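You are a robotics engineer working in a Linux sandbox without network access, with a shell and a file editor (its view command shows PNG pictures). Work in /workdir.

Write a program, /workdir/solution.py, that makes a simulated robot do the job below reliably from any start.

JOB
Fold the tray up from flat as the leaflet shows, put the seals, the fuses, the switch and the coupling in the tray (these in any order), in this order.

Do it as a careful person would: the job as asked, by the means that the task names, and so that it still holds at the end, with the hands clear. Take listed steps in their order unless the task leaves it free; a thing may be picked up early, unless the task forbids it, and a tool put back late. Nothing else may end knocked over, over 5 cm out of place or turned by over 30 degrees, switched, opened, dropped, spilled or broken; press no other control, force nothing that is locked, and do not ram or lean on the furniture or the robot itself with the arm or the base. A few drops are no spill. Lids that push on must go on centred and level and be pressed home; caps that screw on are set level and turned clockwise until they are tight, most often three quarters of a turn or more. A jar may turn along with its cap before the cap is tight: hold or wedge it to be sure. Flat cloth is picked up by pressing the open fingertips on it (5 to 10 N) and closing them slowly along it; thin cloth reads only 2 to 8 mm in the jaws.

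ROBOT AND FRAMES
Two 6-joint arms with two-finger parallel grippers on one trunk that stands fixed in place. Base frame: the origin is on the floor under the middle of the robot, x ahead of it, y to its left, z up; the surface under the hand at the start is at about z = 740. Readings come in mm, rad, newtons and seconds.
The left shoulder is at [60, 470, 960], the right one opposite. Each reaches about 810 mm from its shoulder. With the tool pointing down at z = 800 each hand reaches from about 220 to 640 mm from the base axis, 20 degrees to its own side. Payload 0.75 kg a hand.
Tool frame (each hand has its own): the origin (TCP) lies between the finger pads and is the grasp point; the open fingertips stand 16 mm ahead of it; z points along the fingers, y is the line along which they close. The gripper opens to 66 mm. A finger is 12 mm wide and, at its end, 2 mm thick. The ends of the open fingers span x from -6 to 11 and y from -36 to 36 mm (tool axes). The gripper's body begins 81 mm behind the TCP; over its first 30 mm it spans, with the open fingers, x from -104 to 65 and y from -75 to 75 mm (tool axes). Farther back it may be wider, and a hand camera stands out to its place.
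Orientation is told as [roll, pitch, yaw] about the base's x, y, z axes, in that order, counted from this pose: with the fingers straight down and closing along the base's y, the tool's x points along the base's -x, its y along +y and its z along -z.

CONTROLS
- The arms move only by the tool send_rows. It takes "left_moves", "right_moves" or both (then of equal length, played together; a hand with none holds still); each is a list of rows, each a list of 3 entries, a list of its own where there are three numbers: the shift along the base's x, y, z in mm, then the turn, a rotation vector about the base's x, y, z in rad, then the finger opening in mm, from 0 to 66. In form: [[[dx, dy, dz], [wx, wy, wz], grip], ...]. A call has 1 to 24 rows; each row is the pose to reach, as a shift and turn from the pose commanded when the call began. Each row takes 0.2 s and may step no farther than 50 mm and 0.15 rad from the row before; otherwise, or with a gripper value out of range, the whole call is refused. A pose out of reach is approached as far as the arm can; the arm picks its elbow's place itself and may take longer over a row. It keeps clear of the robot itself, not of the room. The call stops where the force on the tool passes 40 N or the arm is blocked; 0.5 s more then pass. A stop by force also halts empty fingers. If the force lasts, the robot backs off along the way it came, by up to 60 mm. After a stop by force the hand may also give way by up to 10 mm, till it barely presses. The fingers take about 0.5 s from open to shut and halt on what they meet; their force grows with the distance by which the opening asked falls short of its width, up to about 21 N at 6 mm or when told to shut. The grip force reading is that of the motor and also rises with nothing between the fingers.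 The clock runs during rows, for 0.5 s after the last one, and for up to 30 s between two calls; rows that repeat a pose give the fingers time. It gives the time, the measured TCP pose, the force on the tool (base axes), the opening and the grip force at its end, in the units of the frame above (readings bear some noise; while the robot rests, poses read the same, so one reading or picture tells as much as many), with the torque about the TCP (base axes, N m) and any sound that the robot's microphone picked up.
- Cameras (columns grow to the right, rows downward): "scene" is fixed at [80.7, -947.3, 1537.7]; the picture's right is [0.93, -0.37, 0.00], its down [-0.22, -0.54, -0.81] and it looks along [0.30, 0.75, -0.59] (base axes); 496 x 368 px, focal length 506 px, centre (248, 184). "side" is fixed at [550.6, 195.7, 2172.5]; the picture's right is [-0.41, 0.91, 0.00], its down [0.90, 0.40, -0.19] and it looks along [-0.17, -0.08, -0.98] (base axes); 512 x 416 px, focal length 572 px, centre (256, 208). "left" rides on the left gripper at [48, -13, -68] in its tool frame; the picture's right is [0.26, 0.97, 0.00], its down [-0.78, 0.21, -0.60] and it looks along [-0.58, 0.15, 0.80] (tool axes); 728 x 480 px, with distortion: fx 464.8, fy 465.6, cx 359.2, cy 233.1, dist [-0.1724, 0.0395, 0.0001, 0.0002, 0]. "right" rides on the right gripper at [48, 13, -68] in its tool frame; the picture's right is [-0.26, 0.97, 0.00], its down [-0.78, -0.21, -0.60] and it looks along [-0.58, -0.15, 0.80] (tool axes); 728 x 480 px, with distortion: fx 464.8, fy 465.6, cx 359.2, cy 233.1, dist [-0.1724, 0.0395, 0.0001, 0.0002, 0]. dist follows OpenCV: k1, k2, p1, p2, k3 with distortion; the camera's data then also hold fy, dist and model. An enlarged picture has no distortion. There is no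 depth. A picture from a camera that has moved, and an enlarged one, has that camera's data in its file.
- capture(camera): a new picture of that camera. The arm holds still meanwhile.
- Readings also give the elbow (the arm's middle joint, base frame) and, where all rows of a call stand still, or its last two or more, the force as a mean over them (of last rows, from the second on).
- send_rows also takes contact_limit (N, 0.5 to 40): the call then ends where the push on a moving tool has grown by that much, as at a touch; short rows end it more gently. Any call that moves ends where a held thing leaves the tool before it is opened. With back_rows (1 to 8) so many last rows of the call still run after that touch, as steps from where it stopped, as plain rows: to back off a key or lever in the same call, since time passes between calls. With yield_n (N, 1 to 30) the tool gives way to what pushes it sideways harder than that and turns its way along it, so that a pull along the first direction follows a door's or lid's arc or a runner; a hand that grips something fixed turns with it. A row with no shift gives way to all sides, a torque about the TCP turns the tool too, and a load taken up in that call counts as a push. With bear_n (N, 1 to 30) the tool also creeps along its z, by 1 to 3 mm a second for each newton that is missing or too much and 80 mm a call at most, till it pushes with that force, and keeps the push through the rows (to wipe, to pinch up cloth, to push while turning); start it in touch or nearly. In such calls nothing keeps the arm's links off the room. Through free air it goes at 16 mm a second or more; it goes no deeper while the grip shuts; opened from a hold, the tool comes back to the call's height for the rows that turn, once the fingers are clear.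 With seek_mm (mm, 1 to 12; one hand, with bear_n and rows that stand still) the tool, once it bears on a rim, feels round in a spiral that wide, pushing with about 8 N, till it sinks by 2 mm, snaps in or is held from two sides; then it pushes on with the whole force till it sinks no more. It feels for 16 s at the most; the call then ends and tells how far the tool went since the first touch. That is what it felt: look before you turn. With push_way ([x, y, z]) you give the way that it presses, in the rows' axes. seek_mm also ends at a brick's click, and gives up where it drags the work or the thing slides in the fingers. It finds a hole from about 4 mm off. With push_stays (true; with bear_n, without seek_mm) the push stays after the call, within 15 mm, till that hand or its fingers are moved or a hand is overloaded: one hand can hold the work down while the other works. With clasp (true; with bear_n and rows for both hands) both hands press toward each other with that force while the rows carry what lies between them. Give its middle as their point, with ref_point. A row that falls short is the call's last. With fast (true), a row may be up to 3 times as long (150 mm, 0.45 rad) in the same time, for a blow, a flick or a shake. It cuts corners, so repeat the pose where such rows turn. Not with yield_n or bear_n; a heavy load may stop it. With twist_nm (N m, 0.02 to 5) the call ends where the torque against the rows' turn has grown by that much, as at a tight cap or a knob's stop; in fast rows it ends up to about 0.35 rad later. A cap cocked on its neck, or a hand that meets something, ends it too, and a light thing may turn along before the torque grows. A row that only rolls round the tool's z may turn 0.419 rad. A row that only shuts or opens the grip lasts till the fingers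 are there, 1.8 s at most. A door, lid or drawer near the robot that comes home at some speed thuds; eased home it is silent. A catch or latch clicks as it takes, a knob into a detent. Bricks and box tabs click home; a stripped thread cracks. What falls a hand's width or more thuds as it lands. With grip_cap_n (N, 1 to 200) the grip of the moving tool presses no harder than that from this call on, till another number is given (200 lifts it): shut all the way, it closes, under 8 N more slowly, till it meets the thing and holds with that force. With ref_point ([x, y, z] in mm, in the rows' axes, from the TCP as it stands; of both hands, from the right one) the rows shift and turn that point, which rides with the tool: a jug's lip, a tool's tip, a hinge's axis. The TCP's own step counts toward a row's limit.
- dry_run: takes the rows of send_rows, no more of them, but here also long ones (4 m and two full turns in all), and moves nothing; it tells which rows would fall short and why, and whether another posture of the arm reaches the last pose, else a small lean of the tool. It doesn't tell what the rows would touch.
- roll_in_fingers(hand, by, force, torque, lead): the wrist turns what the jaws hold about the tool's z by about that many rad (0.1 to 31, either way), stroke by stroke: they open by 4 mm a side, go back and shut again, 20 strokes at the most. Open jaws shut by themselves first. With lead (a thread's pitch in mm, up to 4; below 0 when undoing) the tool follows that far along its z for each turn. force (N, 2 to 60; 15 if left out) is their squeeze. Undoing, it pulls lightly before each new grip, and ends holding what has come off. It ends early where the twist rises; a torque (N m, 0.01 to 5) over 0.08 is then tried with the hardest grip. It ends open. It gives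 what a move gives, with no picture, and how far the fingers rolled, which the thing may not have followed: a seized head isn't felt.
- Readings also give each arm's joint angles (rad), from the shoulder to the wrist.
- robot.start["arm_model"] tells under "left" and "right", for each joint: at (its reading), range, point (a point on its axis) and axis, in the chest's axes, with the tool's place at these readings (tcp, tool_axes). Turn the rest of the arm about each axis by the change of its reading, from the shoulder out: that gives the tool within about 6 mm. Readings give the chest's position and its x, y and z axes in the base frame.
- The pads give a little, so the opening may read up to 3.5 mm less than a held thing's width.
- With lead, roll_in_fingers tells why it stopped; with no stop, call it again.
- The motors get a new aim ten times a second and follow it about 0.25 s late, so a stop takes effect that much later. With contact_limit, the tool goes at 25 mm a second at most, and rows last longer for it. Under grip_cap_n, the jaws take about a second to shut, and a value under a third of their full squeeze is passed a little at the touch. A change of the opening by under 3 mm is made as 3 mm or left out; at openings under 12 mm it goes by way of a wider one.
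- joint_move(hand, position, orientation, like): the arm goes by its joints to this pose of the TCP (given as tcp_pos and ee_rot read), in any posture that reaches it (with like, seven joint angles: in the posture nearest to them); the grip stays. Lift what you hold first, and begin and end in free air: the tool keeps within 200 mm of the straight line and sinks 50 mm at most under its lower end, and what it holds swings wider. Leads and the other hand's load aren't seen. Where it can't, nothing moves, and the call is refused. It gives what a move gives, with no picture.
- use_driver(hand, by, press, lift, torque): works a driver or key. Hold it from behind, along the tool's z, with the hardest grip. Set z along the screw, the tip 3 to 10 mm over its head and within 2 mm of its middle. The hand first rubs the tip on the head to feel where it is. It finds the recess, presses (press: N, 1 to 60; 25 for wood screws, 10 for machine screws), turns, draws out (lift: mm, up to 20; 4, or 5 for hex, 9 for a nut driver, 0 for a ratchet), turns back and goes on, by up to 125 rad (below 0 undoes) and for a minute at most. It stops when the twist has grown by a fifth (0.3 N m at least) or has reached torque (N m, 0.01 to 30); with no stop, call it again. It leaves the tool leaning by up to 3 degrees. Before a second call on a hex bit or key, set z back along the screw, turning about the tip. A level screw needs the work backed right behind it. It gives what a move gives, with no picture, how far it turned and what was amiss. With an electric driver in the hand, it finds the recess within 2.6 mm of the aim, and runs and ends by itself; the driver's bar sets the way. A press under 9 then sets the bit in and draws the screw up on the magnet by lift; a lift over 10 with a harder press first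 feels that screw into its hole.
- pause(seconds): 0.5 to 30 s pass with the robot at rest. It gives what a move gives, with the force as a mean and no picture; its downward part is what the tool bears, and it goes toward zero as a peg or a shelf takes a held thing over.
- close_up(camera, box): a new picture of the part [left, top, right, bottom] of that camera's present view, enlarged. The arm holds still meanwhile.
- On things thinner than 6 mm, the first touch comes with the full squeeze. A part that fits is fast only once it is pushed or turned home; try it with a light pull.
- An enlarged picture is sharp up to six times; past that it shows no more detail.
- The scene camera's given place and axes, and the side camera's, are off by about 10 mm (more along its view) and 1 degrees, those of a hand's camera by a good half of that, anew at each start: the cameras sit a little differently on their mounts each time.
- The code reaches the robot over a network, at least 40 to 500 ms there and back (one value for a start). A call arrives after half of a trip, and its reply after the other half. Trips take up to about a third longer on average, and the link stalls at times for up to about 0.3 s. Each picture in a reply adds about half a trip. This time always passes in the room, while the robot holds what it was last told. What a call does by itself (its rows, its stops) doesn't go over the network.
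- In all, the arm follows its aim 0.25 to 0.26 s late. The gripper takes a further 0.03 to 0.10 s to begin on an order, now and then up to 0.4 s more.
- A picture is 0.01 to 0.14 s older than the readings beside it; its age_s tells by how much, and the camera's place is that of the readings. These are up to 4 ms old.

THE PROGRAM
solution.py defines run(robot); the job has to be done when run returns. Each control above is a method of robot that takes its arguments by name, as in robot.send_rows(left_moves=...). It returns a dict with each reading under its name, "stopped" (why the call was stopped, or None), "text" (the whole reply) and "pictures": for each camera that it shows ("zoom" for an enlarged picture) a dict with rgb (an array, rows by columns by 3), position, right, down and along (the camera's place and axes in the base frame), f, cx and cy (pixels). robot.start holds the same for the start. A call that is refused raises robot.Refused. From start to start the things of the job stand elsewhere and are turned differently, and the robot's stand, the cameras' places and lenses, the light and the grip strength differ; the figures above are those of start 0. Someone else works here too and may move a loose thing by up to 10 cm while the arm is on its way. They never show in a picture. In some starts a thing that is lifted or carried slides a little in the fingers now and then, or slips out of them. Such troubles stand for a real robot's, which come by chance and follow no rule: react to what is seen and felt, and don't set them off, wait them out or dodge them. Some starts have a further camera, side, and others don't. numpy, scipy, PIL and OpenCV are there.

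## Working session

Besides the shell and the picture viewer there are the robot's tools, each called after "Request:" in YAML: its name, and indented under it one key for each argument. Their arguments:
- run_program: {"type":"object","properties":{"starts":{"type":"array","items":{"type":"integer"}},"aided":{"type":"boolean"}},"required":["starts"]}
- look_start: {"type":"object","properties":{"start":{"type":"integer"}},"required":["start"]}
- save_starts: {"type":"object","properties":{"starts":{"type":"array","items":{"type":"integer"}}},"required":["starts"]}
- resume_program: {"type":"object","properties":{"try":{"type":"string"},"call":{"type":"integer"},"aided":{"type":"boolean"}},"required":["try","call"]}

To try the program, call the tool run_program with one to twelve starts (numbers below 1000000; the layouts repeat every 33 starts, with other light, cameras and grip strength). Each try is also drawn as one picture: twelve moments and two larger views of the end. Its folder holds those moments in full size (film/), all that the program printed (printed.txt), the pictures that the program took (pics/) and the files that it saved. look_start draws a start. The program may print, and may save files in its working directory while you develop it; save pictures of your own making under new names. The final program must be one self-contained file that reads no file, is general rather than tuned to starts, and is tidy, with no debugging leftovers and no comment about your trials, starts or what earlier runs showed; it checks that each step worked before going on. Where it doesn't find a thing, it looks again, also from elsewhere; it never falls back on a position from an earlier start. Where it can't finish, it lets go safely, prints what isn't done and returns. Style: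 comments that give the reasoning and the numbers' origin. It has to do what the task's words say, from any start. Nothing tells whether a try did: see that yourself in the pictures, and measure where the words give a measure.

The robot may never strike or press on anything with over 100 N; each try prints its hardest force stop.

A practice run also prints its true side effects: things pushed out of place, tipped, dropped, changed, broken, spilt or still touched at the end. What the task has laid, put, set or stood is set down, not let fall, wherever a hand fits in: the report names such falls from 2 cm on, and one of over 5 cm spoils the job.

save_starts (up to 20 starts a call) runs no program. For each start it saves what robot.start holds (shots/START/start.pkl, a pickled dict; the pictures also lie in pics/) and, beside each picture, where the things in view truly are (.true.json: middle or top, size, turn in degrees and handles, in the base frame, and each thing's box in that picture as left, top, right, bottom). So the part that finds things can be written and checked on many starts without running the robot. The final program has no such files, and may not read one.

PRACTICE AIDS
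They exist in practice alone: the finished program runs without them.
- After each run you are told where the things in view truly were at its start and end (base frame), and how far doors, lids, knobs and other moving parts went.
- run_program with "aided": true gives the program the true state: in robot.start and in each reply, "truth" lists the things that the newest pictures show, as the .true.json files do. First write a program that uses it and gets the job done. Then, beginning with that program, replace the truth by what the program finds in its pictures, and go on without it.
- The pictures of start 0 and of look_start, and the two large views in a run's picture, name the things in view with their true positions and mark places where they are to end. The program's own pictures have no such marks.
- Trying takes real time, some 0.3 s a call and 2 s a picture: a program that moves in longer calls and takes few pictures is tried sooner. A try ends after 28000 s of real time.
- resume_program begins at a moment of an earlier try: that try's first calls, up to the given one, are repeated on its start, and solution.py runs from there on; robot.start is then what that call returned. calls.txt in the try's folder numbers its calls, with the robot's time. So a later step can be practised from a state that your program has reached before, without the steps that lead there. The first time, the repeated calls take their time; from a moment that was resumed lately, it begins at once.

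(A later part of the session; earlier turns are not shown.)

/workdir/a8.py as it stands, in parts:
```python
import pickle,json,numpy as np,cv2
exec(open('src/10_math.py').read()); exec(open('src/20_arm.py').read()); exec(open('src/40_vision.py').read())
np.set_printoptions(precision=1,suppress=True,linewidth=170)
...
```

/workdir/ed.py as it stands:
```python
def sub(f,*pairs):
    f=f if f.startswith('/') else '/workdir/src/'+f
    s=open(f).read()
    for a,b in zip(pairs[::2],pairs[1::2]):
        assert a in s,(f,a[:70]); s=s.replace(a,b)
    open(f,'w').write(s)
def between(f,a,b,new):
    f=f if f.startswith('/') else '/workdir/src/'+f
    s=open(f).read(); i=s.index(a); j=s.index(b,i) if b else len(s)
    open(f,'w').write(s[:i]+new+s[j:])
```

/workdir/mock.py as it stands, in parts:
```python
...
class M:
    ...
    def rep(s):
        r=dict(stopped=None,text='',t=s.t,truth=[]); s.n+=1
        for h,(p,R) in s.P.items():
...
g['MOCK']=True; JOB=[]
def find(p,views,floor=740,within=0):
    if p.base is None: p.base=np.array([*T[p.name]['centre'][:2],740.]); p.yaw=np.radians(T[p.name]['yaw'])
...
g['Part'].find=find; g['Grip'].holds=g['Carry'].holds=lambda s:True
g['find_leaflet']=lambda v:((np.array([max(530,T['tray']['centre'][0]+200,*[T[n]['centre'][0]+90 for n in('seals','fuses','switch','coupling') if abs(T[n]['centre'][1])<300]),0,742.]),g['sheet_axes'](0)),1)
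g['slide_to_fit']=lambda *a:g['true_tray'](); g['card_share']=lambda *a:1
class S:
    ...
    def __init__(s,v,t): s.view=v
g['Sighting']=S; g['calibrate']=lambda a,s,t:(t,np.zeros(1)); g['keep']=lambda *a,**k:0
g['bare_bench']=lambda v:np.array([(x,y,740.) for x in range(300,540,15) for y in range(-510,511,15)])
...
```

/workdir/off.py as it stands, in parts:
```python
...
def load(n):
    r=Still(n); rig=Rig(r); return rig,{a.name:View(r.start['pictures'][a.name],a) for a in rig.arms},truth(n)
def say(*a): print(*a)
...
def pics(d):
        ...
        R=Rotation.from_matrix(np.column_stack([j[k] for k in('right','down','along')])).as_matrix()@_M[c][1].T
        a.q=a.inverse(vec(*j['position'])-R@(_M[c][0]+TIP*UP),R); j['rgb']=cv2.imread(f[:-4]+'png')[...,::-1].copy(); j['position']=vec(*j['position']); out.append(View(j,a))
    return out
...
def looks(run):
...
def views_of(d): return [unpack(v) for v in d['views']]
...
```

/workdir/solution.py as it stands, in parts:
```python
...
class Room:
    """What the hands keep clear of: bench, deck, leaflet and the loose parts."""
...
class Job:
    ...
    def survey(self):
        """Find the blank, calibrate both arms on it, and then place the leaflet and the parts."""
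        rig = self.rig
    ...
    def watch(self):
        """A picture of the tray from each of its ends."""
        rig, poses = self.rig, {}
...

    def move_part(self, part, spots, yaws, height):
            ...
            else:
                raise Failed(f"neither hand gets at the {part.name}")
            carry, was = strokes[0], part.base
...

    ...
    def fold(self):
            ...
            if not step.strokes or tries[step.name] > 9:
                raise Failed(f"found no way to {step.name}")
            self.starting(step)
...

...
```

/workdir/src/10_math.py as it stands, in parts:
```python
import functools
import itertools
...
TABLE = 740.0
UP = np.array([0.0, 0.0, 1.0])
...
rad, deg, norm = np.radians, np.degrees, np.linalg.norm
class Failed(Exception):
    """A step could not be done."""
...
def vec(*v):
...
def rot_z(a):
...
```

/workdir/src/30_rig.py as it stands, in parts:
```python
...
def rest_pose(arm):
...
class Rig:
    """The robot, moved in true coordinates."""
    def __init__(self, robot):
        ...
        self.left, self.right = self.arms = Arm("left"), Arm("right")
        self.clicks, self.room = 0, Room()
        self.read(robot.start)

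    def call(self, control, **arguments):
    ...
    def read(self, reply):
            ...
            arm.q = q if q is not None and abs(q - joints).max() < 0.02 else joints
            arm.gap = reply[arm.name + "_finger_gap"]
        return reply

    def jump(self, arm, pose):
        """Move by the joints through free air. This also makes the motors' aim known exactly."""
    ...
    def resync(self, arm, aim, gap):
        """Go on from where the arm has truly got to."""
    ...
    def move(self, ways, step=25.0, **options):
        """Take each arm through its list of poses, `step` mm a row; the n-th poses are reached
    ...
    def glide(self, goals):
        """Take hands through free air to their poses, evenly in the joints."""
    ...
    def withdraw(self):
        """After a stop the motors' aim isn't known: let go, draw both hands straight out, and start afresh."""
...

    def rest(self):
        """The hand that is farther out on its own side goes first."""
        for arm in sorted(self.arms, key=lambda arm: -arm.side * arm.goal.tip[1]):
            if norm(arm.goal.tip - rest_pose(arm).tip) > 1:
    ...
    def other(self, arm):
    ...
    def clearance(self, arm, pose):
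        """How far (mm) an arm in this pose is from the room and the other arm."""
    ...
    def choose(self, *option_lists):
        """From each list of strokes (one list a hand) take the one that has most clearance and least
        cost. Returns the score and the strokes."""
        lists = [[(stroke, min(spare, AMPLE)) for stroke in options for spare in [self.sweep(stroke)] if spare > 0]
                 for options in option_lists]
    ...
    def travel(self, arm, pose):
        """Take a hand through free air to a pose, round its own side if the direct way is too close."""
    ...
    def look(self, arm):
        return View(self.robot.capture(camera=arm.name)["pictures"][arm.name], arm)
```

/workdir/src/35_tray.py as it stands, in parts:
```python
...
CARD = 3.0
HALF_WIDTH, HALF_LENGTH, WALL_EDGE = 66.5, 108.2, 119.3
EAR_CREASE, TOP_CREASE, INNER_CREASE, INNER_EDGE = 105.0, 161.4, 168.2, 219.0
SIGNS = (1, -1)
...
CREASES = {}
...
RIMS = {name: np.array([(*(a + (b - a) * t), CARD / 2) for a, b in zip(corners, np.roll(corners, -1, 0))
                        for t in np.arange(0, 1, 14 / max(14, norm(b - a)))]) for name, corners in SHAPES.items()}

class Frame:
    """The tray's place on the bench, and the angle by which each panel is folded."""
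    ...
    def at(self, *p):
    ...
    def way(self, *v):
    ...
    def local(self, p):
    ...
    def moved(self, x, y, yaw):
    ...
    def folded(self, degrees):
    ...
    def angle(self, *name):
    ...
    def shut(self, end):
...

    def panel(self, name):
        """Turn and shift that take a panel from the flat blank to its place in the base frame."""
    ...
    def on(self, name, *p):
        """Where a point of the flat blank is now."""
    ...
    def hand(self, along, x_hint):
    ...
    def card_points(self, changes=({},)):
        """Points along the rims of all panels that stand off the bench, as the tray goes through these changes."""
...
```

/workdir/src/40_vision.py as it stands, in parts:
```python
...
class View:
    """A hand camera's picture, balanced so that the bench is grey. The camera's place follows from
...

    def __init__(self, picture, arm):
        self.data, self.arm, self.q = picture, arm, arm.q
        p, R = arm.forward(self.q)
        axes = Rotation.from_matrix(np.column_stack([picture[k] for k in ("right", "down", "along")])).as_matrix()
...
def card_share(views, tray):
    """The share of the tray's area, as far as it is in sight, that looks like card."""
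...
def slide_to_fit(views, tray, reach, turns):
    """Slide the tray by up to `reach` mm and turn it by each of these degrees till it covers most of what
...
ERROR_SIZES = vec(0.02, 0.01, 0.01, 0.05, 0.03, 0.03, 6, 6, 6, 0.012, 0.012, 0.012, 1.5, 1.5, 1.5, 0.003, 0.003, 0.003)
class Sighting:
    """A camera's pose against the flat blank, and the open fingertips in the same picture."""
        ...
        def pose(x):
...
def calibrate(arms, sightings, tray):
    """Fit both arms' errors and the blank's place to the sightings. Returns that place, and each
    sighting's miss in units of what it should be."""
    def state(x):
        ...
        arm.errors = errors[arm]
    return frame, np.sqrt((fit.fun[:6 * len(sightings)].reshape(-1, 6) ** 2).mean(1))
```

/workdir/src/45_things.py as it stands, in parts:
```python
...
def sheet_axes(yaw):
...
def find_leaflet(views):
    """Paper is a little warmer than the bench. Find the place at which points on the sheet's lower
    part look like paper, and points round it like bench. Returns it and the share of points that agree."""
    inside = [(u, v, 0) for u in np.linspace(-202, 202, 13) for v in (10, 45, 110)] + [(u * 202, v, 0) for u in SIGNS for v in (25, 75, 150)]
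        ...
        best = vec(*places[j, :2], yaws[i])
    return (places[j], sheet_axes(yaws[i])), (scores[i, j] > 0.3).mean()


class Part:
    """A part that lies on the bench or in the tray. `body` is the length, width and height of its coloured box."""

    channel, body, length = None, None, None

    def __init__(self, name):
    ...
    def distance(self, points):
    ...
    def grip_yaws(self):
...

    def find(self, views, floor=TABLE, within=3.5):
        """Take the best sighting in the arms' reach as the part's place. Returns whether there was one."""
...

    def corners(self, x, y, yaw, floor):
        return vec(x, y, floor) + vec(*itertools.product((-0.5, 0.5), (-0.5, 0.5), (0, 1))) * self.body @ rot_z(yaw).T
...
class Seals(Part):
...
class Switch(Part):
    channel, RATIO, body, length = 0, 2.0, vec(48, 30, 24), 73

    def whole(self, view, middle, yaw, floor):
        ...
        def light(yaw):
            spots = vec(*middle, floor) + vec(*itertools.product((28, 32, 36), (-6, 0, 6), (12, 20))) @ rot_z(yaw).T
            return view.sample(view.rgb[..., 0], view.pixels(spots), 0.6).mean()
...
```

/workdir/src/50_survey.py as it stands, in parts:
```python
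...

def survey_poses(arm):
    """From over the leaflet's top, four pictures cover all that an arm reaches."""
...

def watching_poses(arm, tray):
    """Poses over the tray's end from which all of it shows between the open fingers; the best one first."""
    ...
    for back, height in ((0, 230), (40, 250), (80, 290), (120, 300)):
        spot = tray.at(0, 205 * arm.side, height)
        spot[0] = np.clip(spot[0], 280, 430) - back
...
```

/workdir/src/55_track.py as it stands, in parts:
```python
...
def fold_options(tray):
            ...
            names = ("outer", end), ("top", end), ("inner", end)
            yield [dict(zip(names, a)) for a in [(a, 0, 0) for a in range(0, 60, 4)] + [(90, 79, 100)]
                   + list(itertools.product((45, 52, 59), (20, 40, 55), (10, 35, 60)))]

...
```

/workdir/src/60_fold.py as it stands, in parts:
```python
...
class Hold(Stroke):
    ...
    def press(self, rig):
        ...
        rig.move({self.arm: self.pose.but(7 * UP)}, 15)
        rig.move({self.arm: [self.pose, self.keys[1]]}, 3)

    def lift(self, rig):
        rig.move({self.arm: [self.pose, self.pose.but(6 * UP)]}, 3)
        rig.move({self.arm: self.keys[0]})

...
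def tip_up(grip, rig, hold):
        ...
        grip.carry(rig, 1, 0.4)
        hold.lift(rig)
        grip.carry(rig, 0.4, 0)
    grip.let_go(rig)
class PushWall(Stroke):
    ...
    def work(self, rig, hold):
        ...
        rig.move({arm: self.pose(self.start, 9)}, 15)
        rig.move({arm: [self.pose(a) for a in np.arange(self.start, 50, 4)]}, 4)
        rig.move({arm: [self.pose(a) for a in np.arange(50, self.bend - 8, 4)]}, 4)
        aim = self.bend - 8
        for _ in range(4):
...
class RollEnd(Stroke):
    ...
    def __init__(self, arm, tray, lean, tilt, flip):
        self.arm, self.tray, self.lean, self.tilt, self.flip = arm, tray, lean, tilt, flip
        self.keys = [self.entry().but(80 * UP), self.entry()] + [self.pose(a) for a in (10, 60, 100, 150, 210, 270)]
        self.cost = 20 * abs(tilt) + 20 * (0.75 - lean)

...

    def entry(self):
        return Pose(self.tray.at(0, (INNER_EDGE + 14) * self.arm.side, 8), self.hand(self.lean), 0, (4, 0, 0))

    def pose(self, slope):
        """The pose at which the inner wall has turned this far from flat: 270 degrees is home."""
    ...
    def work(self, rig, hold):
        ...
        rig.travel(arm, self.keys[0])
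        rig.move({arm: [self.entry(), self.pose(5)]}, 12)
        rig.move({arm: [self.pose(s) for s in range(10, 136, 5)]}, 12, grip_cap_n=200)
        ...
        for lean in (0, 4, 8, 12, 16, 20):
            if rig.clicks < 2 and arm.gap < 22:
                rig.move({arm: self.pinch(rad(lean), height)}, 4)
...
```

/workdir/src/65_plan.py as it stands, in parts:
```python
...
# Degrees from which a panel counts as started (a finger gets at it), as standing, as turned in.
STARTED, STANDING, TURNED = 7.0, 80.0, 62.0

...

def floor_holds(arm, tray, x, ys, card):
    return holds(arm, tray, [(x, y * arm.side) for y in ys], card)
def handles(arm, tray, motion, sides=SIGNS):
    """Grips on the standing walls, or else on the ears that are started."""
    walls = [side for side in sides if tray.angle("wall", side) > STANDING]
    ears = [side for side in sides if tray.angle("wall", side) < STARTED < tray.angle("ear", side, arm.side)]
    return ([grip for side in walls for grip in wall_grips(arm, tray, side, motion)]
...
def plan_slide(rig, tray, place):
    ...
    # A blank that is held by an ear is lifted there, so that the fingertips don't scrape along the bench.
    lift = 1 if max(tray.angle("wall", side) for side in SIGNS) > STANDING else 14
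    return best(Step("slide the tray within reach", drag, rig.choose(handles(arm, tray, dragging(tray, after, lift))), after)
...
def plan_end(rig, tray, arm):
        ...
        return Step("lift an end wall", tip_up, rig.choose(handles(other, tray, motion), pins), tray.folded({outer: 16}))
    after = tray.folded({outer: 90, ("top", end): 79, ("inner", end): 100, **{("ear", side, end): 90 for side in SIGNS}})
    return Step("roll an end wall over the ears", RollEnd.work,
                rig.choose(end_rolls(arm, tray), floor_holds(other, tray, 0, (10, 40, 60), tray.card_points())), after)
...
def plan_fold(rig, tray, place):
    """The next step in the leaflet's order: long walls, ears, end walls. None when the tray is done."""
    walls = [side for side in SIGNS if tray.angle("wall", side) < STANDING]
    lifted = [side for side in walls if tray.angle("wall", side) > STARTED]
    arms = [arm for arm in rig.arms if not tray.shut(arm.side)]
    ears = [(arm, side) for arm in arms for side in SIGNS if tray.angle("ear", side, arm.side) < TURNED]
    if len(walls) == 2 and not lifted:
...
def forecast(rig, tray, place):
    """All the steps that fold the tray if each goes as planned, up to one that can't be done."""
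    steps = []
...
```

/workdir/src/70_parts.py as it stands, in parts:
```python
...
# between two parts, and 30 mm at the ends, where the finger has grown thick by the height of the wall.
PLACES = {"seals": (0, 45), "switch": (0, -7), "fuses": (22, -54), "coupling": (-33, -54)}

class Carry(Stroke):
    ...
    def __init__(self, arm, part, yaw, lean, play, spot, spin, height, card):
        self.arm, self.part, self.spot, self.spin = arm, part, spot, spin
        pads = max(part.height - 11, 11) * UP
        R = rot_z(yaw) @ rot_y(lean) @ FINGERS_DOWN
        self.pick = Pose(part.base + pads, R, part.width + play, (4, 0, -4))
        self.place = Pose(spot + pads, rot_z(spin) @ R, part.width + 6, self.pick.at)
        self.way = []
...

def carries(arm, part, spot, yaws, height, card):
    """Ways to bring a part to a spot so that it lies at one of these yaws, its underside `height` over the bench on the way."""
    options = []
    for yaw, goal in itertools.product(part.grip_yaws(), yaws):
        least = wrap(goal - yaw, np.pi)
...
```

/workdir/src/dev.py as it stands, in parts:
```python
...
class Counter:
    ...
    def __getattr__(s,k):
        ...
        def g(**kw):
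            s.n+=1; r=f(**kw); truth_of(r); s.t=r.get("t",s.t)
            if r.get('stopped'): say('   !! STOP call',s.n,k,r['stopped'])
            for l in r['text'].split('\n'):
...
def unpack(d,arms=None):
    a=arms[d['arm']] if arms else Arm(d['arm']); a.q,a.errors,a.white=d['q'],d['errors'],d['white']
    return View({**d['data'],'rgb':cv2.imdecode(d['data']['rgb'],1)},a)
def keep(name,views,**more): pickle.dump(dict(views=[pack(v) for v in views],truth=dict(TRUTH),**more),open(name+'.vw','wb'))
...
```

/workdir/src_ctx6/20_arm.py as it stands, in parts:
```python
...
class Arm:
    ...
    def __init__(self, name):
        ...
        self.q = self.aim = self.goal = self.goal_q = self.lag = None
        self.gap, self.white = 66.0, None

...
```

```bash
cd /workdir; python3 - <<'E'
from ed import *
sub('45_things.py','vec(48, 30, 24), 73','vec(45, 28, 22.5), 73\n    grip = -10.0',
 '''    channel, body, length = None, None, None
''','''    channel, RATIO, body, length = None, None, None, None
    grip = 0.0  # where along it the jaws take it
''','itertools.product((28, 32, 36), (-6, 0, 6), (12, 20))','itertools.product((26, 29, 32), (-6, 0, 6), (12, 18))')
sub('30_rig.py','''            arm.gap = reply[arm.name + "_finger_gap"]
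''','''            arm.gap, arm.force = reply[arm.name + "_finger_gap"], norm(reply[arm.name + "_wrist_force"])
''','''        self.clicks, self.room = 0, Room()
''','''        self.clicks, self.room = 0, Room()
        self.doubt, self.chance = 0, np.random.default_rng(0)   # doubt: how often running a step has come to nothing
''','''        cost. Returns the score and the strokes."""
''','''        cost; in doubt, with some chance in it, so that a retry goes another way. Returns the score and the strokes."""
        for stroke in itertools.chain(*option_lists):
            stroke.cost += 4 * self.doubt * self.chance.random()
''')
sub('20_arm.py','self.gap, self.white = 66.0, None','self.gap, self.force, self.white = 66.0, 0.0, None')
sub('60_fold.py','''        rig.move({self.arm: [self.pose, self.keys[1]]}, 3)

    def lift''','''        rig.move({self.arm: [self.pose, self.keys[1]]}, 3)
        if self.arm.force > 34:
            rig.move({self.arm: self.pose.but(push=-max(self.PRESS + 31 - self.arm.force, 13) * UP)})

    def lift''','''        rig.move({arm: [self.pose(a) for a in np.arange(self.start, 50, 4)]}, 4)
        rig.move({arm: [self.pose(a) for a in np.arange(50, self.bend - 8, 4)]}, 4)
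''','''        rig.move({arm: [self.pose(a) for a in np.arange(self.start, self.bend - 8, 4)]}, 4)
''','''        self.keys = [self.entry().but(80 * UP), self.entry()] + [self.pose(a) for a in (10, 60, 100, 150, 210, 270)]
''','''        self.home = Pose(self.pose(270).tip, self.hand(0))
        # The way in, and the slope of the inner wall from which the roll then goes on.
        if tray.shut(arm.side):
            self.way_in, self.start = [self.home.but(70 * UP, 36), self.home.but(gap=36)], 270
        elif tray.angle("top", arm.side) + tray.angle("inner", arm.side) > 45:
            self.way_in, self.start = self.astride(), 179
        else:
            entry = Pose(tray.at(0, (INNER_EDGE + 14) * arm.side, 8), self.hand(lean), 0, (4, 0, 0))
            self.way_in, self.start = [entry.but(80 * UP), entry, self.pose(5)], 10
        self.keys = self.way_in[:2] + [self.pose(a) for a in (10, 60, 100, 150, 210, 270) if a >= self.start]
''')
between('60_fold.py','    def entry(self):','    def pose(self, slope):','''    def astride(self):
        """A flap that has sprung back half curled is taken between the open jaws."""
        end, R = self.arm.side, self.hand(0.6)
        middle = (self.tray.on(("outer", end), 0, TOP_CREASE * end, 0) + self.tray.on(("inner", end), 0, INNER_EDGE * end, 0)) / 2
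        return [Pose(middle + R[:, 2] * (TABLE + z - middle[2]) / R[2, 2], R, 66, (4, 0, 0)) for z in (125, 45)]

''')
between('60_fold.py','''        rig.move({arm: [self.entry(), self.pose(5)]}, 12)''','''        hold.lift(rig)
        # The tabs''','''        rig.move({arm: self.way_in[1:]}, 12)
        rig.move({arm: [self.pose(s) for s in range(self.start, 136, 5)] or arm.goal}, 12, grip_cap_n=200)
        clicks = rig.clicks
        try:
            # In one call: between two, the robot would take the closing fold for a thing that slips out.
            rig.move({arm: [self.pose(s) for s in range(max(self.start, 144), 271, 7)] + [self.home] * 3}, 30)
        except Slipped:
            pass
''')
sub('60_fold.py','if rig.clicks < 2 and arm.gap < 22:','if rig.clicks < clicks + 2 and arm.gap < 22:')
sub('35_tray.py','''class Frame:''','''def end_folds(end, top):
    """The angles of an end that is rolled over its ears."""
    return {("outer", end): 90, ("top", end): top, ("inner", end): 179 - top, ("ear", 1, end): 90, ("ear", -1, end): 90}


CAUGHT, HOME = 70, 79  # the angle of its top crease before and after the tabs click into their slots


class Frame:''','''    def panel(self, name):''','''    def distance(self, other):
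        """How unlike two trays are, a degree counting as a millimetre."""
        return (norm(self.origin - other.origin) + deg(abs(self.yaw - other.yaw))
                + sum(abs(self.angle(*name) - other.angle(*name)) for name in CREASES))

    def panel(self, name):''')
sub('55_track.py','''            yield [dict(zip(names, a)) for a in [(a, 0, 0) for a in range(0, 60, 4)] + [(90, 79, 100)]
                   + list(itertools.product((45, 52, 59), (20, 40, 55), (10, 35, 60)))]''','''            straight, curled = [(a, 0, 0) for a in range(0, 60, 4)], itertools.product((45, 52, 59), (20, 40, 55), (10, 35, 60))
            yield [dict(zip(names, a)) for a in (*straight, *curled)] + [end_folds(end, HOME)]''')
sub('65_plan.py','''    after = tray.folded({outer: 90, ("top", end): 79, ("inner", end): 100, **{("ear", side, end): 90 for side in SIGNS}})
''','''    after = tray.folded(end_folds(end, HOME))
''','''    walls = [side for side in SIGNS if tray.angle("wall", side) < STANDING]
''','''    walls = [side for side in SIGNS if not stands(tray, side)]
''','''    arms = [arm for arm in rig.arms if not tray.shut(arm.side)]
''','''    arms = [arm for arm in rig.arms if not tray.shut(arm.side) or tray.angle("top", arm.side) < HOME - 4]
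''','''def floor_holds(''','''def stands(tray, side):
    """Turning the ears in lets a wall sink back a little; the end walls set that right."""
    return tray.angle("wall", side) > (65 if max(tray.angle("ear", side, end) for end in SIGNS) > 45 else STANDING)


def floor_holds(''','''if tray.angle("wall", side) > STANDING]
    ears''','''if stands(tray, side)]
    ears''','''lift = 1 if max(tray.angle("wall", side) for side in SIGNS) > STANDING else 14''','''lift = 1 if any(stands(tray, side) for side in SIGNS) else 14''','STARTED, STANDING, TURNED = 7.0, 80.0, 62.0','STARTED, STANDING, TURNED = 7.0, 79.0, 62.0')
sub('70_parts.py','''PLACES = {"seals": (0, 45), "switch": (0, -7), "fuses": (22, -54), "coupling": (-33, -54)}''','''PLACES = {"seals": (3, 45), "switch": (3, -7), "fuses": (25, -54), "coupling": (-29, -54)}''',
'''        pads = max(part.height - 11, 11) * UP
''','''        pads = rot_z(part.yaw) @ vec(part.grip, 0, max(part.height - 11, 11))
''','self.place = Pose(spot + pads,','self.place = Pose(spot + rot_z(spin) @ pads,')
between('50_survey.py','def survey_poses','def watching_poses','''def survey_poses(arm, again=False):
    """From over the leaflet's top, four pictures cover all that an arm reaches; a second round is taken from elsewhere."""
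    s = arm.side
    spots = ((240, 460, -0.4), (240, 250, 0), (240, 460, -1.6), (460, 460, -2.0))
    if again:
        spots = ((300, 380, 0.3), (330, 200, -0.3), (330, 260, -1.3), (480, 330, -1.5))
    return [Pose((x, y * s, 1040), looking(azimuth * s, -0.15), 66) for x, y, azimuth in spots]


''')
sub('50_survey.py','tray.at(0, 205 * arm.side, height)','tray.at(0, 218 * arm.side, height)')
E
cat > src/80_job.py <<'E'
# ---------------------------------------------------------------- the job

class Job:
    def __init__(self, robot):
        self.rig = Rig(robot)
        self.tray = None    # as last seen
        self.place = None   # where it is to be folded
        self.bench = None   # spots where a part can be set aside
        self.parts = [Switch("switch"), Seals("seals"), Fuses("fuses"), Coupling("coupling")]
        self.packed = []
        self.clicked = dict.fromkeys(SIGNS, 0)   # for each end: 1 once it has clicked, and 1/3 for each silent try
        self.folded = False

    # ---- finding things

    def overview(self, again=False):
        rig, views = self.rig, []
        for poses in zip(*(survey_poses(arm, again) for arm in rig.arms)):
            rig.glide(dict(zip(rig.arms, poses)))
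            views += [rig.look(arm) for arm in rig.arms]
        rig.glide({arm: survey_poses(arm)[0] for arm in rig.arms})
        rig.glide({arm: rest_pose(arm) for arm in rig.arms})
        return views

    def calibrate_on(self, blank):
        """Returns whether all pictures agree. The left hand has a second turn, which shows if the blank was moved meanwhile."""
        rig, sightings = self.rig, []
        poses = {arm: iter(calibration_poses(arm, blank)) for arm in rig.arms}
        for arm, wanted in ((rig.left, 3), (rig.right, 8), (rig.left, 10)):
            while len(sightings) < wanted and (pose := next(poses[arm], None)):
                if rig.clearance(arm, pose) > 25:
                    rig.glide({arm: pose})
                    sighting = Sighting(rig.look(arm), blank)
                    sightings += [sighting] if sighting.miss < 0.45 else []
            rig.glide({arm: rest_pose(arm)})
        if min(sum(s.view.arm is arm for s in sightings) for arm in rig.arms) < 3:
            return False
        self.tray, miss = calibrate(rig.arms, sightings, blank)
        for arm in rig.arms:
            rig.resync(arm, arm.aim, 66)
        return miss < 5

    def survey(self):
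        """Find the blank, calibrate both arms on it, and then place the leaflet and the parts."""
        rig = self.rig
        for arm in rig.arms:
            rig.jump(arm, survey_poses(arm)[0])
        for attempt in range(4):
            views = self.overview(attempt % 2)
            blank = slide_to_fit(views, Frame(400, 0, 0), 220, range(-88, 89, 4))
            rig.room.leaflet = find_leaflet(views)
            if card_share(views, blank) > 0.65 and self.calibrate_on(blank):
                break
            for arm in rig.arms:
                arm.errors = np.zeros(18)
                rig.resync(arm, arm.aim, 66)
        else:
            raise Failed("the cameras don't find the blank")
        views = [View(view.data, view.arm, view.q) for view in views]
        rig.room.leaflet, self.bench = find_leaflet(views), bare_bench(views)
        if not all([part.find(views, self.tray, 4) for part in self.parts]):
            views = self.overview(again=True)
            for part in self.parts:
                if part.base is None:
                    part.find(views, self.tray, 6)
        # Both arms have most room 370 to 400 mm ahead, and the bench is sure to reach as near as the blank now lies.
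        x = np.clip(self.tray.origin[0], 370, 400)
        self.place = max((Frame(x + dx, 0, 0) for dx in (0, 12, -12, 24)),
                         key=lambda place: sum(step.score for step in forecast(rig, self.tray, place)))

    def watch(self):
        """A picture of the tray from each of its ends."""
        rig = self.rig
        rig.rest()
        rig.glide({arm: max(watching_poses(arm, self.tray), key=lambda pose: min(rig.clearance(arm, pose), 25)) for arm in rig.arms})
        views = [rig.look(arm) for arm in rig.arms]
        rig.glide({arm: rest_pose(arm) for arm in rig.arms})
        return views

    def observe(self, *expected):
        """See where the tray is, how it is folded, and whether a part near it has moved."""
        guesses = [*expected, self.tray]
        self.tray = guesses[0]
        for attempt in range(4):
            views, aimed = self.watch(), self.tray
            self.tray, share = track(views, guesses)
            if share < (0.45 if self.folded else 0.8):   # parts in the tray hide up to 4/10 of its card
                self.tray = slide_to_fit(self.overview(attempt % 2), guesses[0], 260, range(-60, 61, 4))
            elif norm(self.tray.origin - aimed.origin) < 60:
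                break
            guesses = [Frame(*self.tray.numbers, guess.folds) for guess in guesses]
        else:
            raise Failed("the tray isn't in sight")
        # Whether the tabs are home hardly shows, but it is heard.
        for end in SIGNS:
            if self.tray.shut(end):
                self.tray = self.tray.folded(end_folds(end, HOME if self.clicked[end] > 0.9 else CAUGHT))
            else:
                self.clicked[end] = 0
        for part in self.parts:
            part.find(views, self.tray, 1.5)
        self.note_room()
        return views

    def note_room(self, but=None):
        room = self.rig.room
        room.parts = [part for part in self.parts if part.base is not None and part is not but]
        room.card = np.vstack([self.tray.card_points(), np.zeros(3)])

    def search(self, part):
        self.rig.rest()
        if not any(part.find(self.overview(again), self.tray, 6) for again in (False, True)):
            raise Failed(f"no picture shows the {part.name}")

    # ---- moving parts

    def move_part(self, part, spots, yaw, height):
        """Bring a part to the first of these spots that a hand can serve. Returns whether it got there."""
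        rig, seen = self.rig, False
        for _ in range(6):
            self.note_room(but=part)
            for spot in spots:
                _, strokes = max((rig.choose(carries(arm, part, spot, yaw, height, rig.room.card)) for arm in rig.arms),
                                 key=lambda choice: choice[0])
                if strokes:
                    break
            else:
                raise Failed(f"neither hand gets at the {part.name}")
            carry, was = strokes[0], part.base
            rig.rest([rig.other(carry.arm)])
            if norm(carry.arm.goal.tip - carry.keys[0].tip) > 15 or not np.allclose(carry.arm.goal.R, carry.keys[0].R, atol=0.15):
                rig.travel(carry.arm, carry.keys[0])
            if seen:
                return carry.work(rig)
            if part.find([rig.look(carry.arm)], self.tray, 3.5):
                seen = norm(part.base - was) < 15
            else:
                self.search(part)
        return False

    def clear_way(self):
        """Set aside one part that lies where the tray or a hand is going to pass. Returns whether there was one."""
        rig, tray = self.rig, self.tray
        rig.room.parts = []
        steps = [step for step in forecast(rig, tray, self.place) if step.strokes]
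        if not steps:
            return False
        blank = np.vstack([rim * scale for rim in RIMS.values() for scale in (1, 0.5)])
        card = np.vstack([tray.moved(*t * (steps[-1].after.numbers - tray.numbers)).at(blank) for t in np.linspace(0, 1, 6)])
        hands = [stroke.balls for step in steps for stroke in step.strokes]
        middles = np.vstack([card] + [balls[0] for balls in hands])
        radii = np.concatenate([np.full(len(card), 12.0)] + [balls[1] for balls in hands])
        known = [part for part in self.parts if part.base is not None]
        for part in sorted(known, key=lambda part: -abs(part.base[1])):
            if (part.distance(middles) - radii).min() < 6:
                spots = [spot for spot in self.bench if spot[1] * part.base[1] > 0
                         and (norm(middles - spot - 15 * UP, axis=1) - radii).min() > part.length / 2 + 45
                         and all(other.distance(spot) > part.length / 2 + 40 for other in known if other is not part)]
                self.move_part(part, sorted(spots, key=lambda spot: norm(spot - part.base))[:24:3], 0, 45)
                rig.rest()
                return True
        return False

    def attempt(self, what, work):
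        """Do some work; if it is cut short, get the hands clear. Returns what the work returns, else None."""
        try:
            return work()
        except Failed as trouble:
            print(f"While trying to {what}: {trouble}")
            self.rig.withdraw()

    # ---- the two halves of the job

    def fold_further(self):
        """Make room for the next step, do it, and see what came of it."""
        rig, before = self.rig, self.tray
        for _ in range(8):
            if self.attempt("make room", self.clear_way) is False:
                break
        self.note_room()
        step = plan_fold(rig, before, self.place)
        if step is None:
            self.folded = True
            return
        if not step.strokes or rig.doubt > 5:
            raise Failed(f"found no way to {step.name}")
        clicks = rig.clicks
        self.attempt(step.name, lambda: step.do(rig))
        rig.room.card = np.vstack([rig.room.card, step.after.card_points()])
        if step.work is RollEnd.work:
            self.clicked[step.strokes[0].arm.side] += 1 if rig.clicks > clicks else 1 / 3
        self.observe(step.after)
        rig.doubt = 0 if self.tray.distance(step.after) < self.tray.distance(before) else rig.doubt + 1

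    def pack(self, part):
        """Put a part in the tray, and see that it and the others lie in there."""
        def work():
            if part.base is None:
                self.search(part)
            return self.move_part(part, [self.tray.at(*PLACES[part.name], CARD)], self.tray.yaw, 72)
        if self.attempt(f"pack the {part.name}", work):
            self.packed.append(part)
        self.observe()
        self.packed = [other for other in self.packed if inside(self.tray, other.base)]
        self.rig.doubt = 0 if part in self.packed else self.rig.doubt + 1

    def do(self):
        self.survey()
        for _ in range(45):   # fourteen steps if all goes well
            if not self.folded:
                self.fold_further()
        if not self.folded:
            raise Failed("the folds don't hold")
        for _ in range(6):
            for part in self.parts:
                if part not in self.packed:
                    self.pack(part)

    def undone(self):
        return ["fold the tray"] * (not self.folded) + [f"put the {part.name} in the tray" for part in self.parts if part not in self.packed]
E
cat > src/90_run.py <<'E'


def run(robot):
    job = Job(robot)
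    try:
        job.do()
    except Failed as trouble:
        print("Can't go on:", trouble)
        with contextlib.suppress(Failed):
            job.rig.withdraw()
    print("Not done: " + "; ".join(job.undone()) if job.undone() else "The tray is folded, and the four parts lie in it.")
E
sed -i 's/^import functools/import contextlib\nimport functools/' src/10_math.py
python3 - <<'E'
import sys; sys.path.insert(0,'/workdir')
from ed import *
sub('40_vision.py','''    def __init__(self, picture, arm):
        self.data, self.arm, self.q = picture, arm, arm.q
''','''    def __init__(self, picture, arm, q):
        self.data, self.arm, self.q = picture, arm, q
''','''Returns that place, and each
    sighting's miss in units of what it should be."""''','''Returns that place, and the
    worst sighting's miss in units of what it should be."""''','** 2).mean(1))\n','** 2).mean(1)).max()\n')
sub('30_rig.py','["pictures"][arm.name], arm)','["pictures"][arm.name], arm, arm.q)','''    def rest(self):''','''    def rest(self, arms=None):''','''        for arm in sorted(self.arms, key=lambda arm: -arm.side''','''        for arm in sorted(arms or self.arms, key=lambda arm: -arm.side''')
sub('45_things.py','''Returns it and the share of points that agree."""''','''"""''','''    return (places[j], sheet_axes(yaws[i])), (scores[i, j] > 0.3).mean()''','''    return places[j], sheet_axes(yaws[i])''','''like bench. """''','''like bench."""''')
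between('45_things.py','    def find(self','    def corners(self','''    def find(self, views, tray, within):
        """Take the best sighting in the arms' reach, if it fits `within` so many mm, as the part's place. Returns whether there was one."""
        seen = [(miss, vec(*middle, floor), yaw) for floor in (TABLE, TABLE + CARD) for view in views
                for miss, middle, yaw in self.sightings(view, floor) if miss < within and 170 < middle[0] < 760 and abs(middle[1]) < 600
                and inside(tray, vec(*middle, floor)) == (floor > TABLE)]
        if seen:
            _, self.base, self.yaw = min(seen, key=lambda s: s[0])
        return bool(seen)

''')
sub('45_things.py','class Part:','''def inside(tray, point):
    return (abs(tray.local(point)[:2]) < (HALF_WIDTH, HALF_LENGTH)).all()


class Part:''')
sub('70_parts.py','spot, yaws, height','spot, goal, height','at one of these yaws','at the yaw `goal`, either way round','for yaw, goal in itertools.product(part.grip_yaws(), yaws):','for yaw in part.grip_yaws():')
sub('dev.py',"cv2.imdecode(d['data']['rgb'],1)},a)","cv2.imdecode(d['data']['rgb'],1)},a,a.q)","            if r.get('stopped')","""            F=[norm(r.get(h+'_wrist_force',0)) for h in('left','right')]
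            if max(F)>33: say('   force call',s.n,'%.0f %.0f'%tuple(F))
            if r.get('stopped')""")
sub('/workdir/off.py',"View(r.start['pictures'][a.name],a)","View(r.start['pictures'][a.name],a,a.q)","View(j,a)","View(j,a,a.q)")
sub('/workdir/mock.py',"def find(p,views,floor=740,within=0):","def find(p,views,tray,within=0):","g['sheet_axes'](0)),1)","g['sheet_axes'](0)))","(t,np.zeros(1))","(t,0)","g['card_share']=lambda *a:1","g['card_share']=lambda *a:1; g['track0']=lambda v,gs:(gs[0],1)","r=dict(stopped=None,text='',","r=dict(stopped=None,text='heard: click',")
E
cat > e.py <<'E'

import builtins
def print(*a,**k): builtins.print(*a,**k) if k else say("PRINT",*a)
def fr(f): return (f.numbers,f.folds)
def unfr(t): return Frame(*t[0],t[1])
class Stop(Exception): pass
J=[]
def aided(): return 'tray' in TRUTH and J[0].gauge is not None
def gauged():
    t=true_tray(); a,b=J[0].gauge; R=rot_z(a[2]-b[2]); p=vec(*a[:2],0)+R@(t.origin*(1,1,0)-vec(*b[:2],0))
    return true_folds(Frame(p[0],p[1],t.yaw+a[2]-b[2]))
def diff(t,true):
    d=t.numbers-true.numbers
    return 'err %.1f %.1f %.1f '%(d[0],d[1],deg(d[2]))+' '.join('%s true %.0f'%(short(n),deg(true.folds[n])) for n in t.folds if abs(t.folds[n]-true.folds[n])>rad(7))
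track0,calibrate0,do0,gh0,ch0=track,calibrate,Step.do,Grip.holds,Carry.holds
def track(views,guesses):
    t,share=track0(views,guesses); true=gauged() if aided() else None; b=guesses[-1]
    keep('look%d'%J[0].rig.robot.n,views,before=fr(b),after=fr(guesses[0]),true=true and fr(true),step='x',got=fr(t))
    say('    %.0f %.0f %.0f'%(*t.numbers[:2],deg(t.yaw)),' '.join('%s=%.0f'%(short(n),deg(a)) for n,a in t.folds.items() if abs(a-b.folds[n])>rad(4)),'| %.2f'%share,diff(t,true) if true and (norm(t.origin-true.origin)>2 or max(abs(t.folds[n]-true.folds[n]) for n in t.folds)>rad(7)) else ''); return t,share
def calibrate(arms,sightings,tray):
    r=calibrate0(arms,sightings,tray); keep('cal%d'%J[0].rig.robot.n,[x.view for x in sightings]); say('cal',len(sightings),'worst %.2f %.1f'%(max(x.miss for x in sightings),r[1]),'err %.1f'%max(abs(a.errors/ERROR_SIZES).max() for a in arms))
    if 'tray' in TRUTH: J[0].gauge=r[0].numbers,true_tray().numbers; say('  gauge',r[0].numbers-true_tray().numbers)
    return r
def do(step,rig): say('%d'%rig.robot.n,step.name,step.strokes[0].arm.name[0],'%.0f'%step.score); do0(step,rig)
Step.do=do
def logged(f):
    def g(s):
        r=f(s)
        if not r: say('   no hold at call',J[0].rig.robot.n,'gap',s.arm.gap)
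        return r
    return g
Grip.holds,Carry.holds=logged(gh0),logged(ch0)
class Dev(Job):
    UNTIL=None; gauge=None
    def survey(s):
        if 'CK' in globals(): return s.restore(pickle.loads(base64.b64decode(CK)))
        Job.survey(s); L=s.rig.room.leaflet
        say('blank',state(s.tray),'leaflet',L[0][:2],'%.0f'%deg(np.arctan2(L[1][0,0],-L[1][1,0])),'spots',len(s.bench),'place %.0f'%s.place.origin[0])
        for p in s.parts:
            if p.base is None or p.name in TRUTH and norm(p.base[:2]-TRUTH[p.name]['centre'][:2])>18: say('  BAD',p.name,p.base)
    def overview(s,again=False):
        v=Job.overview(s,again); keep('survey%d'%s.rig.robot.n,v); say('   overview',again); return v
    def fold_further(s): s.begin(); Job.fold_further(s)
    def pack(s,p): s.begin(); Job.pack(s,p)
    def begin(s):
        r=s.rig; n=r.robot.n
        if s.UNTIL is not None:
            s.UNTIL-=1
            if s.UNTIL<0: raise Stop
        d=dict(n=n,arms=[dict(errors=a.errors,white=a.white,aim=a.aim,goal_q=a.goal_q,lag=a.lag,goal=vars(a.goal)) for a in r.arms],tray=fr(s.tray),place=fr(s.place),bench=s.bench,leaflet=r.room.leaflet,
               parts=[vars(p) for p in s.parts],packed=[p.name for p in s.packed],gauge=s.gauge,truth=dict(TRUTH),clicked=s.clicked)
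        pickle.dump(d,open('ck%d.pk'%n,'wb'))
    def restore(s,d):
        r=s.rig; r.robot.n=d['n']
        for a,x in zip(r.arms,d['arms']):
            vars(a).update(x); a.goal=Pose((0,0,0),np.eye(3)); vars(a.goal).update(x['goal'])
        s.tray,s.place,s.bench,r.room.leaflet,s.gauge=unfr(d['tray']),unfr(d['place']),d['bench'],d['leaflet'],d['gauge']; TRUTH.update(d['truth'])
        s.clicked=d.get('clicked') or {e:int(s.tray.shut(e)) for e in SIGNS}
        for p,x in zip(s.parts,d['parts']): vars(p).update(x)
        s.packed=[p for p in s.parts if p.name in d['packed']]; s.note_room()
    def move_part(s,part,*a):
        n,b=s.rig.robot.n,part.base; r=None
        try: r=Job.move_part(s,part,*a); return r
        finally: say('%d move'%n,part.name,b.round(),'->',r,part.base.round())
run0=run
def run(robot):
    global Job0
    job=Dev(Counter(robot,0)); J.append(job); t0=time.time()
    if 'setup' in globals(): setup(job)
    try: job.do()
    except Failed as e: say('FAILED',e)
    except Stop: pass
    say('undone',job.undone(),'calls',job.rig.robot.n,'t %.0f real %.0f'%(job.rig.robot.t,time.time()-t0))
E
cat > b.sh <<'E'
# usage: sh b.sh [checkpoint file]  -> solution.py = src + dev + e.py + sk.py (one-off experiment)
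cd /workdir; cat src/[0-9]*.py src/dev.py e.py sk.py > solution.py
if [ -n "$1" ]; then echo "CK='$(base64 -w0 $1)'" >> solution.py; fi
python3 -m py_compile solution.py
E
sh b.sh; python3 mock.py 1 | grep -v heard | cut -c1-150 | tail -42
```

```text
   overview 0
blank 364.0 57.0 -14.0  leaflet [595.   0.] 0 spots 1104 place 394
40 move coupling [505. -98. 740.] -> True [ 525. -240.  740.]
52 lift an ear l 20
    364 57 -14 e-+=12 | 1.00 
67 slide the tray within reach l 20
    394 0 0  | 1.00 
80 lift a long wall l 8
    394 0 0 w+=22 | 1.00 
101 stand a long wall up l 4
    394 0 0 w+=88 e++=-36 e+-=-36 | 1.00 
121 lift a long wall l 1
    394 0 0 w-=22 | 1.00 
142 stand a long wall up l 4
    394 0 0 w-=88 e-+=-36 e--=-36 | 1.00 
160 turn an ear in l 8
    394 0 0 e++=80 | 1.00 
184 turn an ear in l -3
    394 0 0 e-+=80 | 1.00 
208 turn an ear in r 8
    394 0 0 e+-=80 | 1.00 
232 turn an ear in r -10
    394 0 0 e--=80 | 1.00 
256 lift an end wall r -10
    394 0 0 o+=16 | 1.00 
279 roll an end wall over the ears l 5
    394 0 0 o+=90 t+=79 i+=100 e++=90 e-+=90 | 1.00 
298 lift an end wall l -10
    394 0 0 o-=16 | 1.00 
321 roll an end wall over the ears r 6
    394 0 0 e+-=90 o-=90 t-=79 i-=100 e--=90 | 1.00 
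340 move switch [518. 319. 740.] -> True [397.  -7. 743.]
    394 0 0  | 1.00 
357 move seals [418. 363. 740.] -> True [397.  45. 743.]
    394 0 0  | 1.00 
374 move fuses [ 250. -288.  740.] -> True [419. -54. 743.]
    394 0 0  | 1.00 
391 move coupling [ 525. -240.  740.] -> True [365. -54. 743.]
    394 0 0  | 1.00 
undone [] calls 409 t 976 real 30
1 mock ok: calls 410 t 976
```

```bash
cd /workdir; cat > d6.py <<'E'
from off import *
import sys,time
P=[Switch("switch"), Seals("seals"), Fuses("fuses"), Coupling("coupling")]
for run in sys.argv[1:]:
  for i,d in list(enumerate(looks(run)))[::3]+list(enumerate(looks(run)))[-2:]:
    vs=views_of(d); t0=time.time(); o=[]
    for p in P:
        S=sorted([(float(m),c) for v in vs for m,c,_ in p.sightings(v,TABLE+1.5) if m<4 and 170<c[0]<760],key=lambda s:s[0])
        tr=d['truth'][p.name]['centre']
        o.append(p.name[:3]+' '+' '.join('%.1f(%.0f)'%(m,norm(c-tr[:2]-(8.5,1))) for m,c in S))
    print(i,'%.1fs'%(time.time()-t0),' | '.join(o))
E
python3 d6.py 053_start1
```

```text
0 0.1s swi  | sea  | fus  | cou 0.6(2)
3 0.1s swi  | sea  | fus 2.9(3) | cou 0.4(1)
6 0.1s swi  | sea  | fus 2.8(3) | cou 0.5(3)
9 0.1s swi  | sea  | fus  | cou 
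12 0.1s swi  | sea  | fus  | cou 
15 0.1s swi  | sea  | fus  | cou 0.5(2)
18 0.2s swi 1.5(3) 2.3(8) | sea 1.6(2) | fus  | cou 0.6(2)
19 0.2s swi 1.4(4) 2.0(8) | sea 1.5(2) | fus 3.7(6) | cou 0.5(2)
20 0.2s swi 1.8(6) 3.5(6) | sea 1.5(2) | fus 3.7(5) | cou 0.3(2) 1.3(1)
```

```bash
cd /workdir; python3 - <<'E'
from ed import *
between('80_job.py','        if self.attempt(f"pack the','        self.rig.doubt = 0 if part in','''        set_down = self.attempt(f"pack the {part.name}", work)
        views = self.observe()
        # The walls hide some of a part, so that its outline fits less well than on the bench.
        if set_down and (part.find(views, self.tray, 6) or self.attempt("check the tray", lambda: self.search(part))):
            self.packed.append(part)
        self.packed = [other for other in self.packed if inside(self.tray, other.base)]
''')
sub('80_job.py','''            raise Failed(f"no picture shows the {part.name}")
''','''            raise Failed(f"no picture shows the {part.name}")
        return True
''')
E
cat > last.sh <<'E'
cd /workdir; n=$(ls -d runs/*/ | tail -1 | cut -c6-8); for d in runs/${1:-$n}_*/; do echo "== $d"; cut -c1-170 $d/log.txt; done
E
sh b.sh; python3 mock.py 28 q | tail -3
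```

```text
438 move seals [235. 368. 740.] -> None [235. 368. 740.]
PRINT While trying to pack the seals: neither hand gets at the seals
28 mock ok: calls 447 t 1031
```

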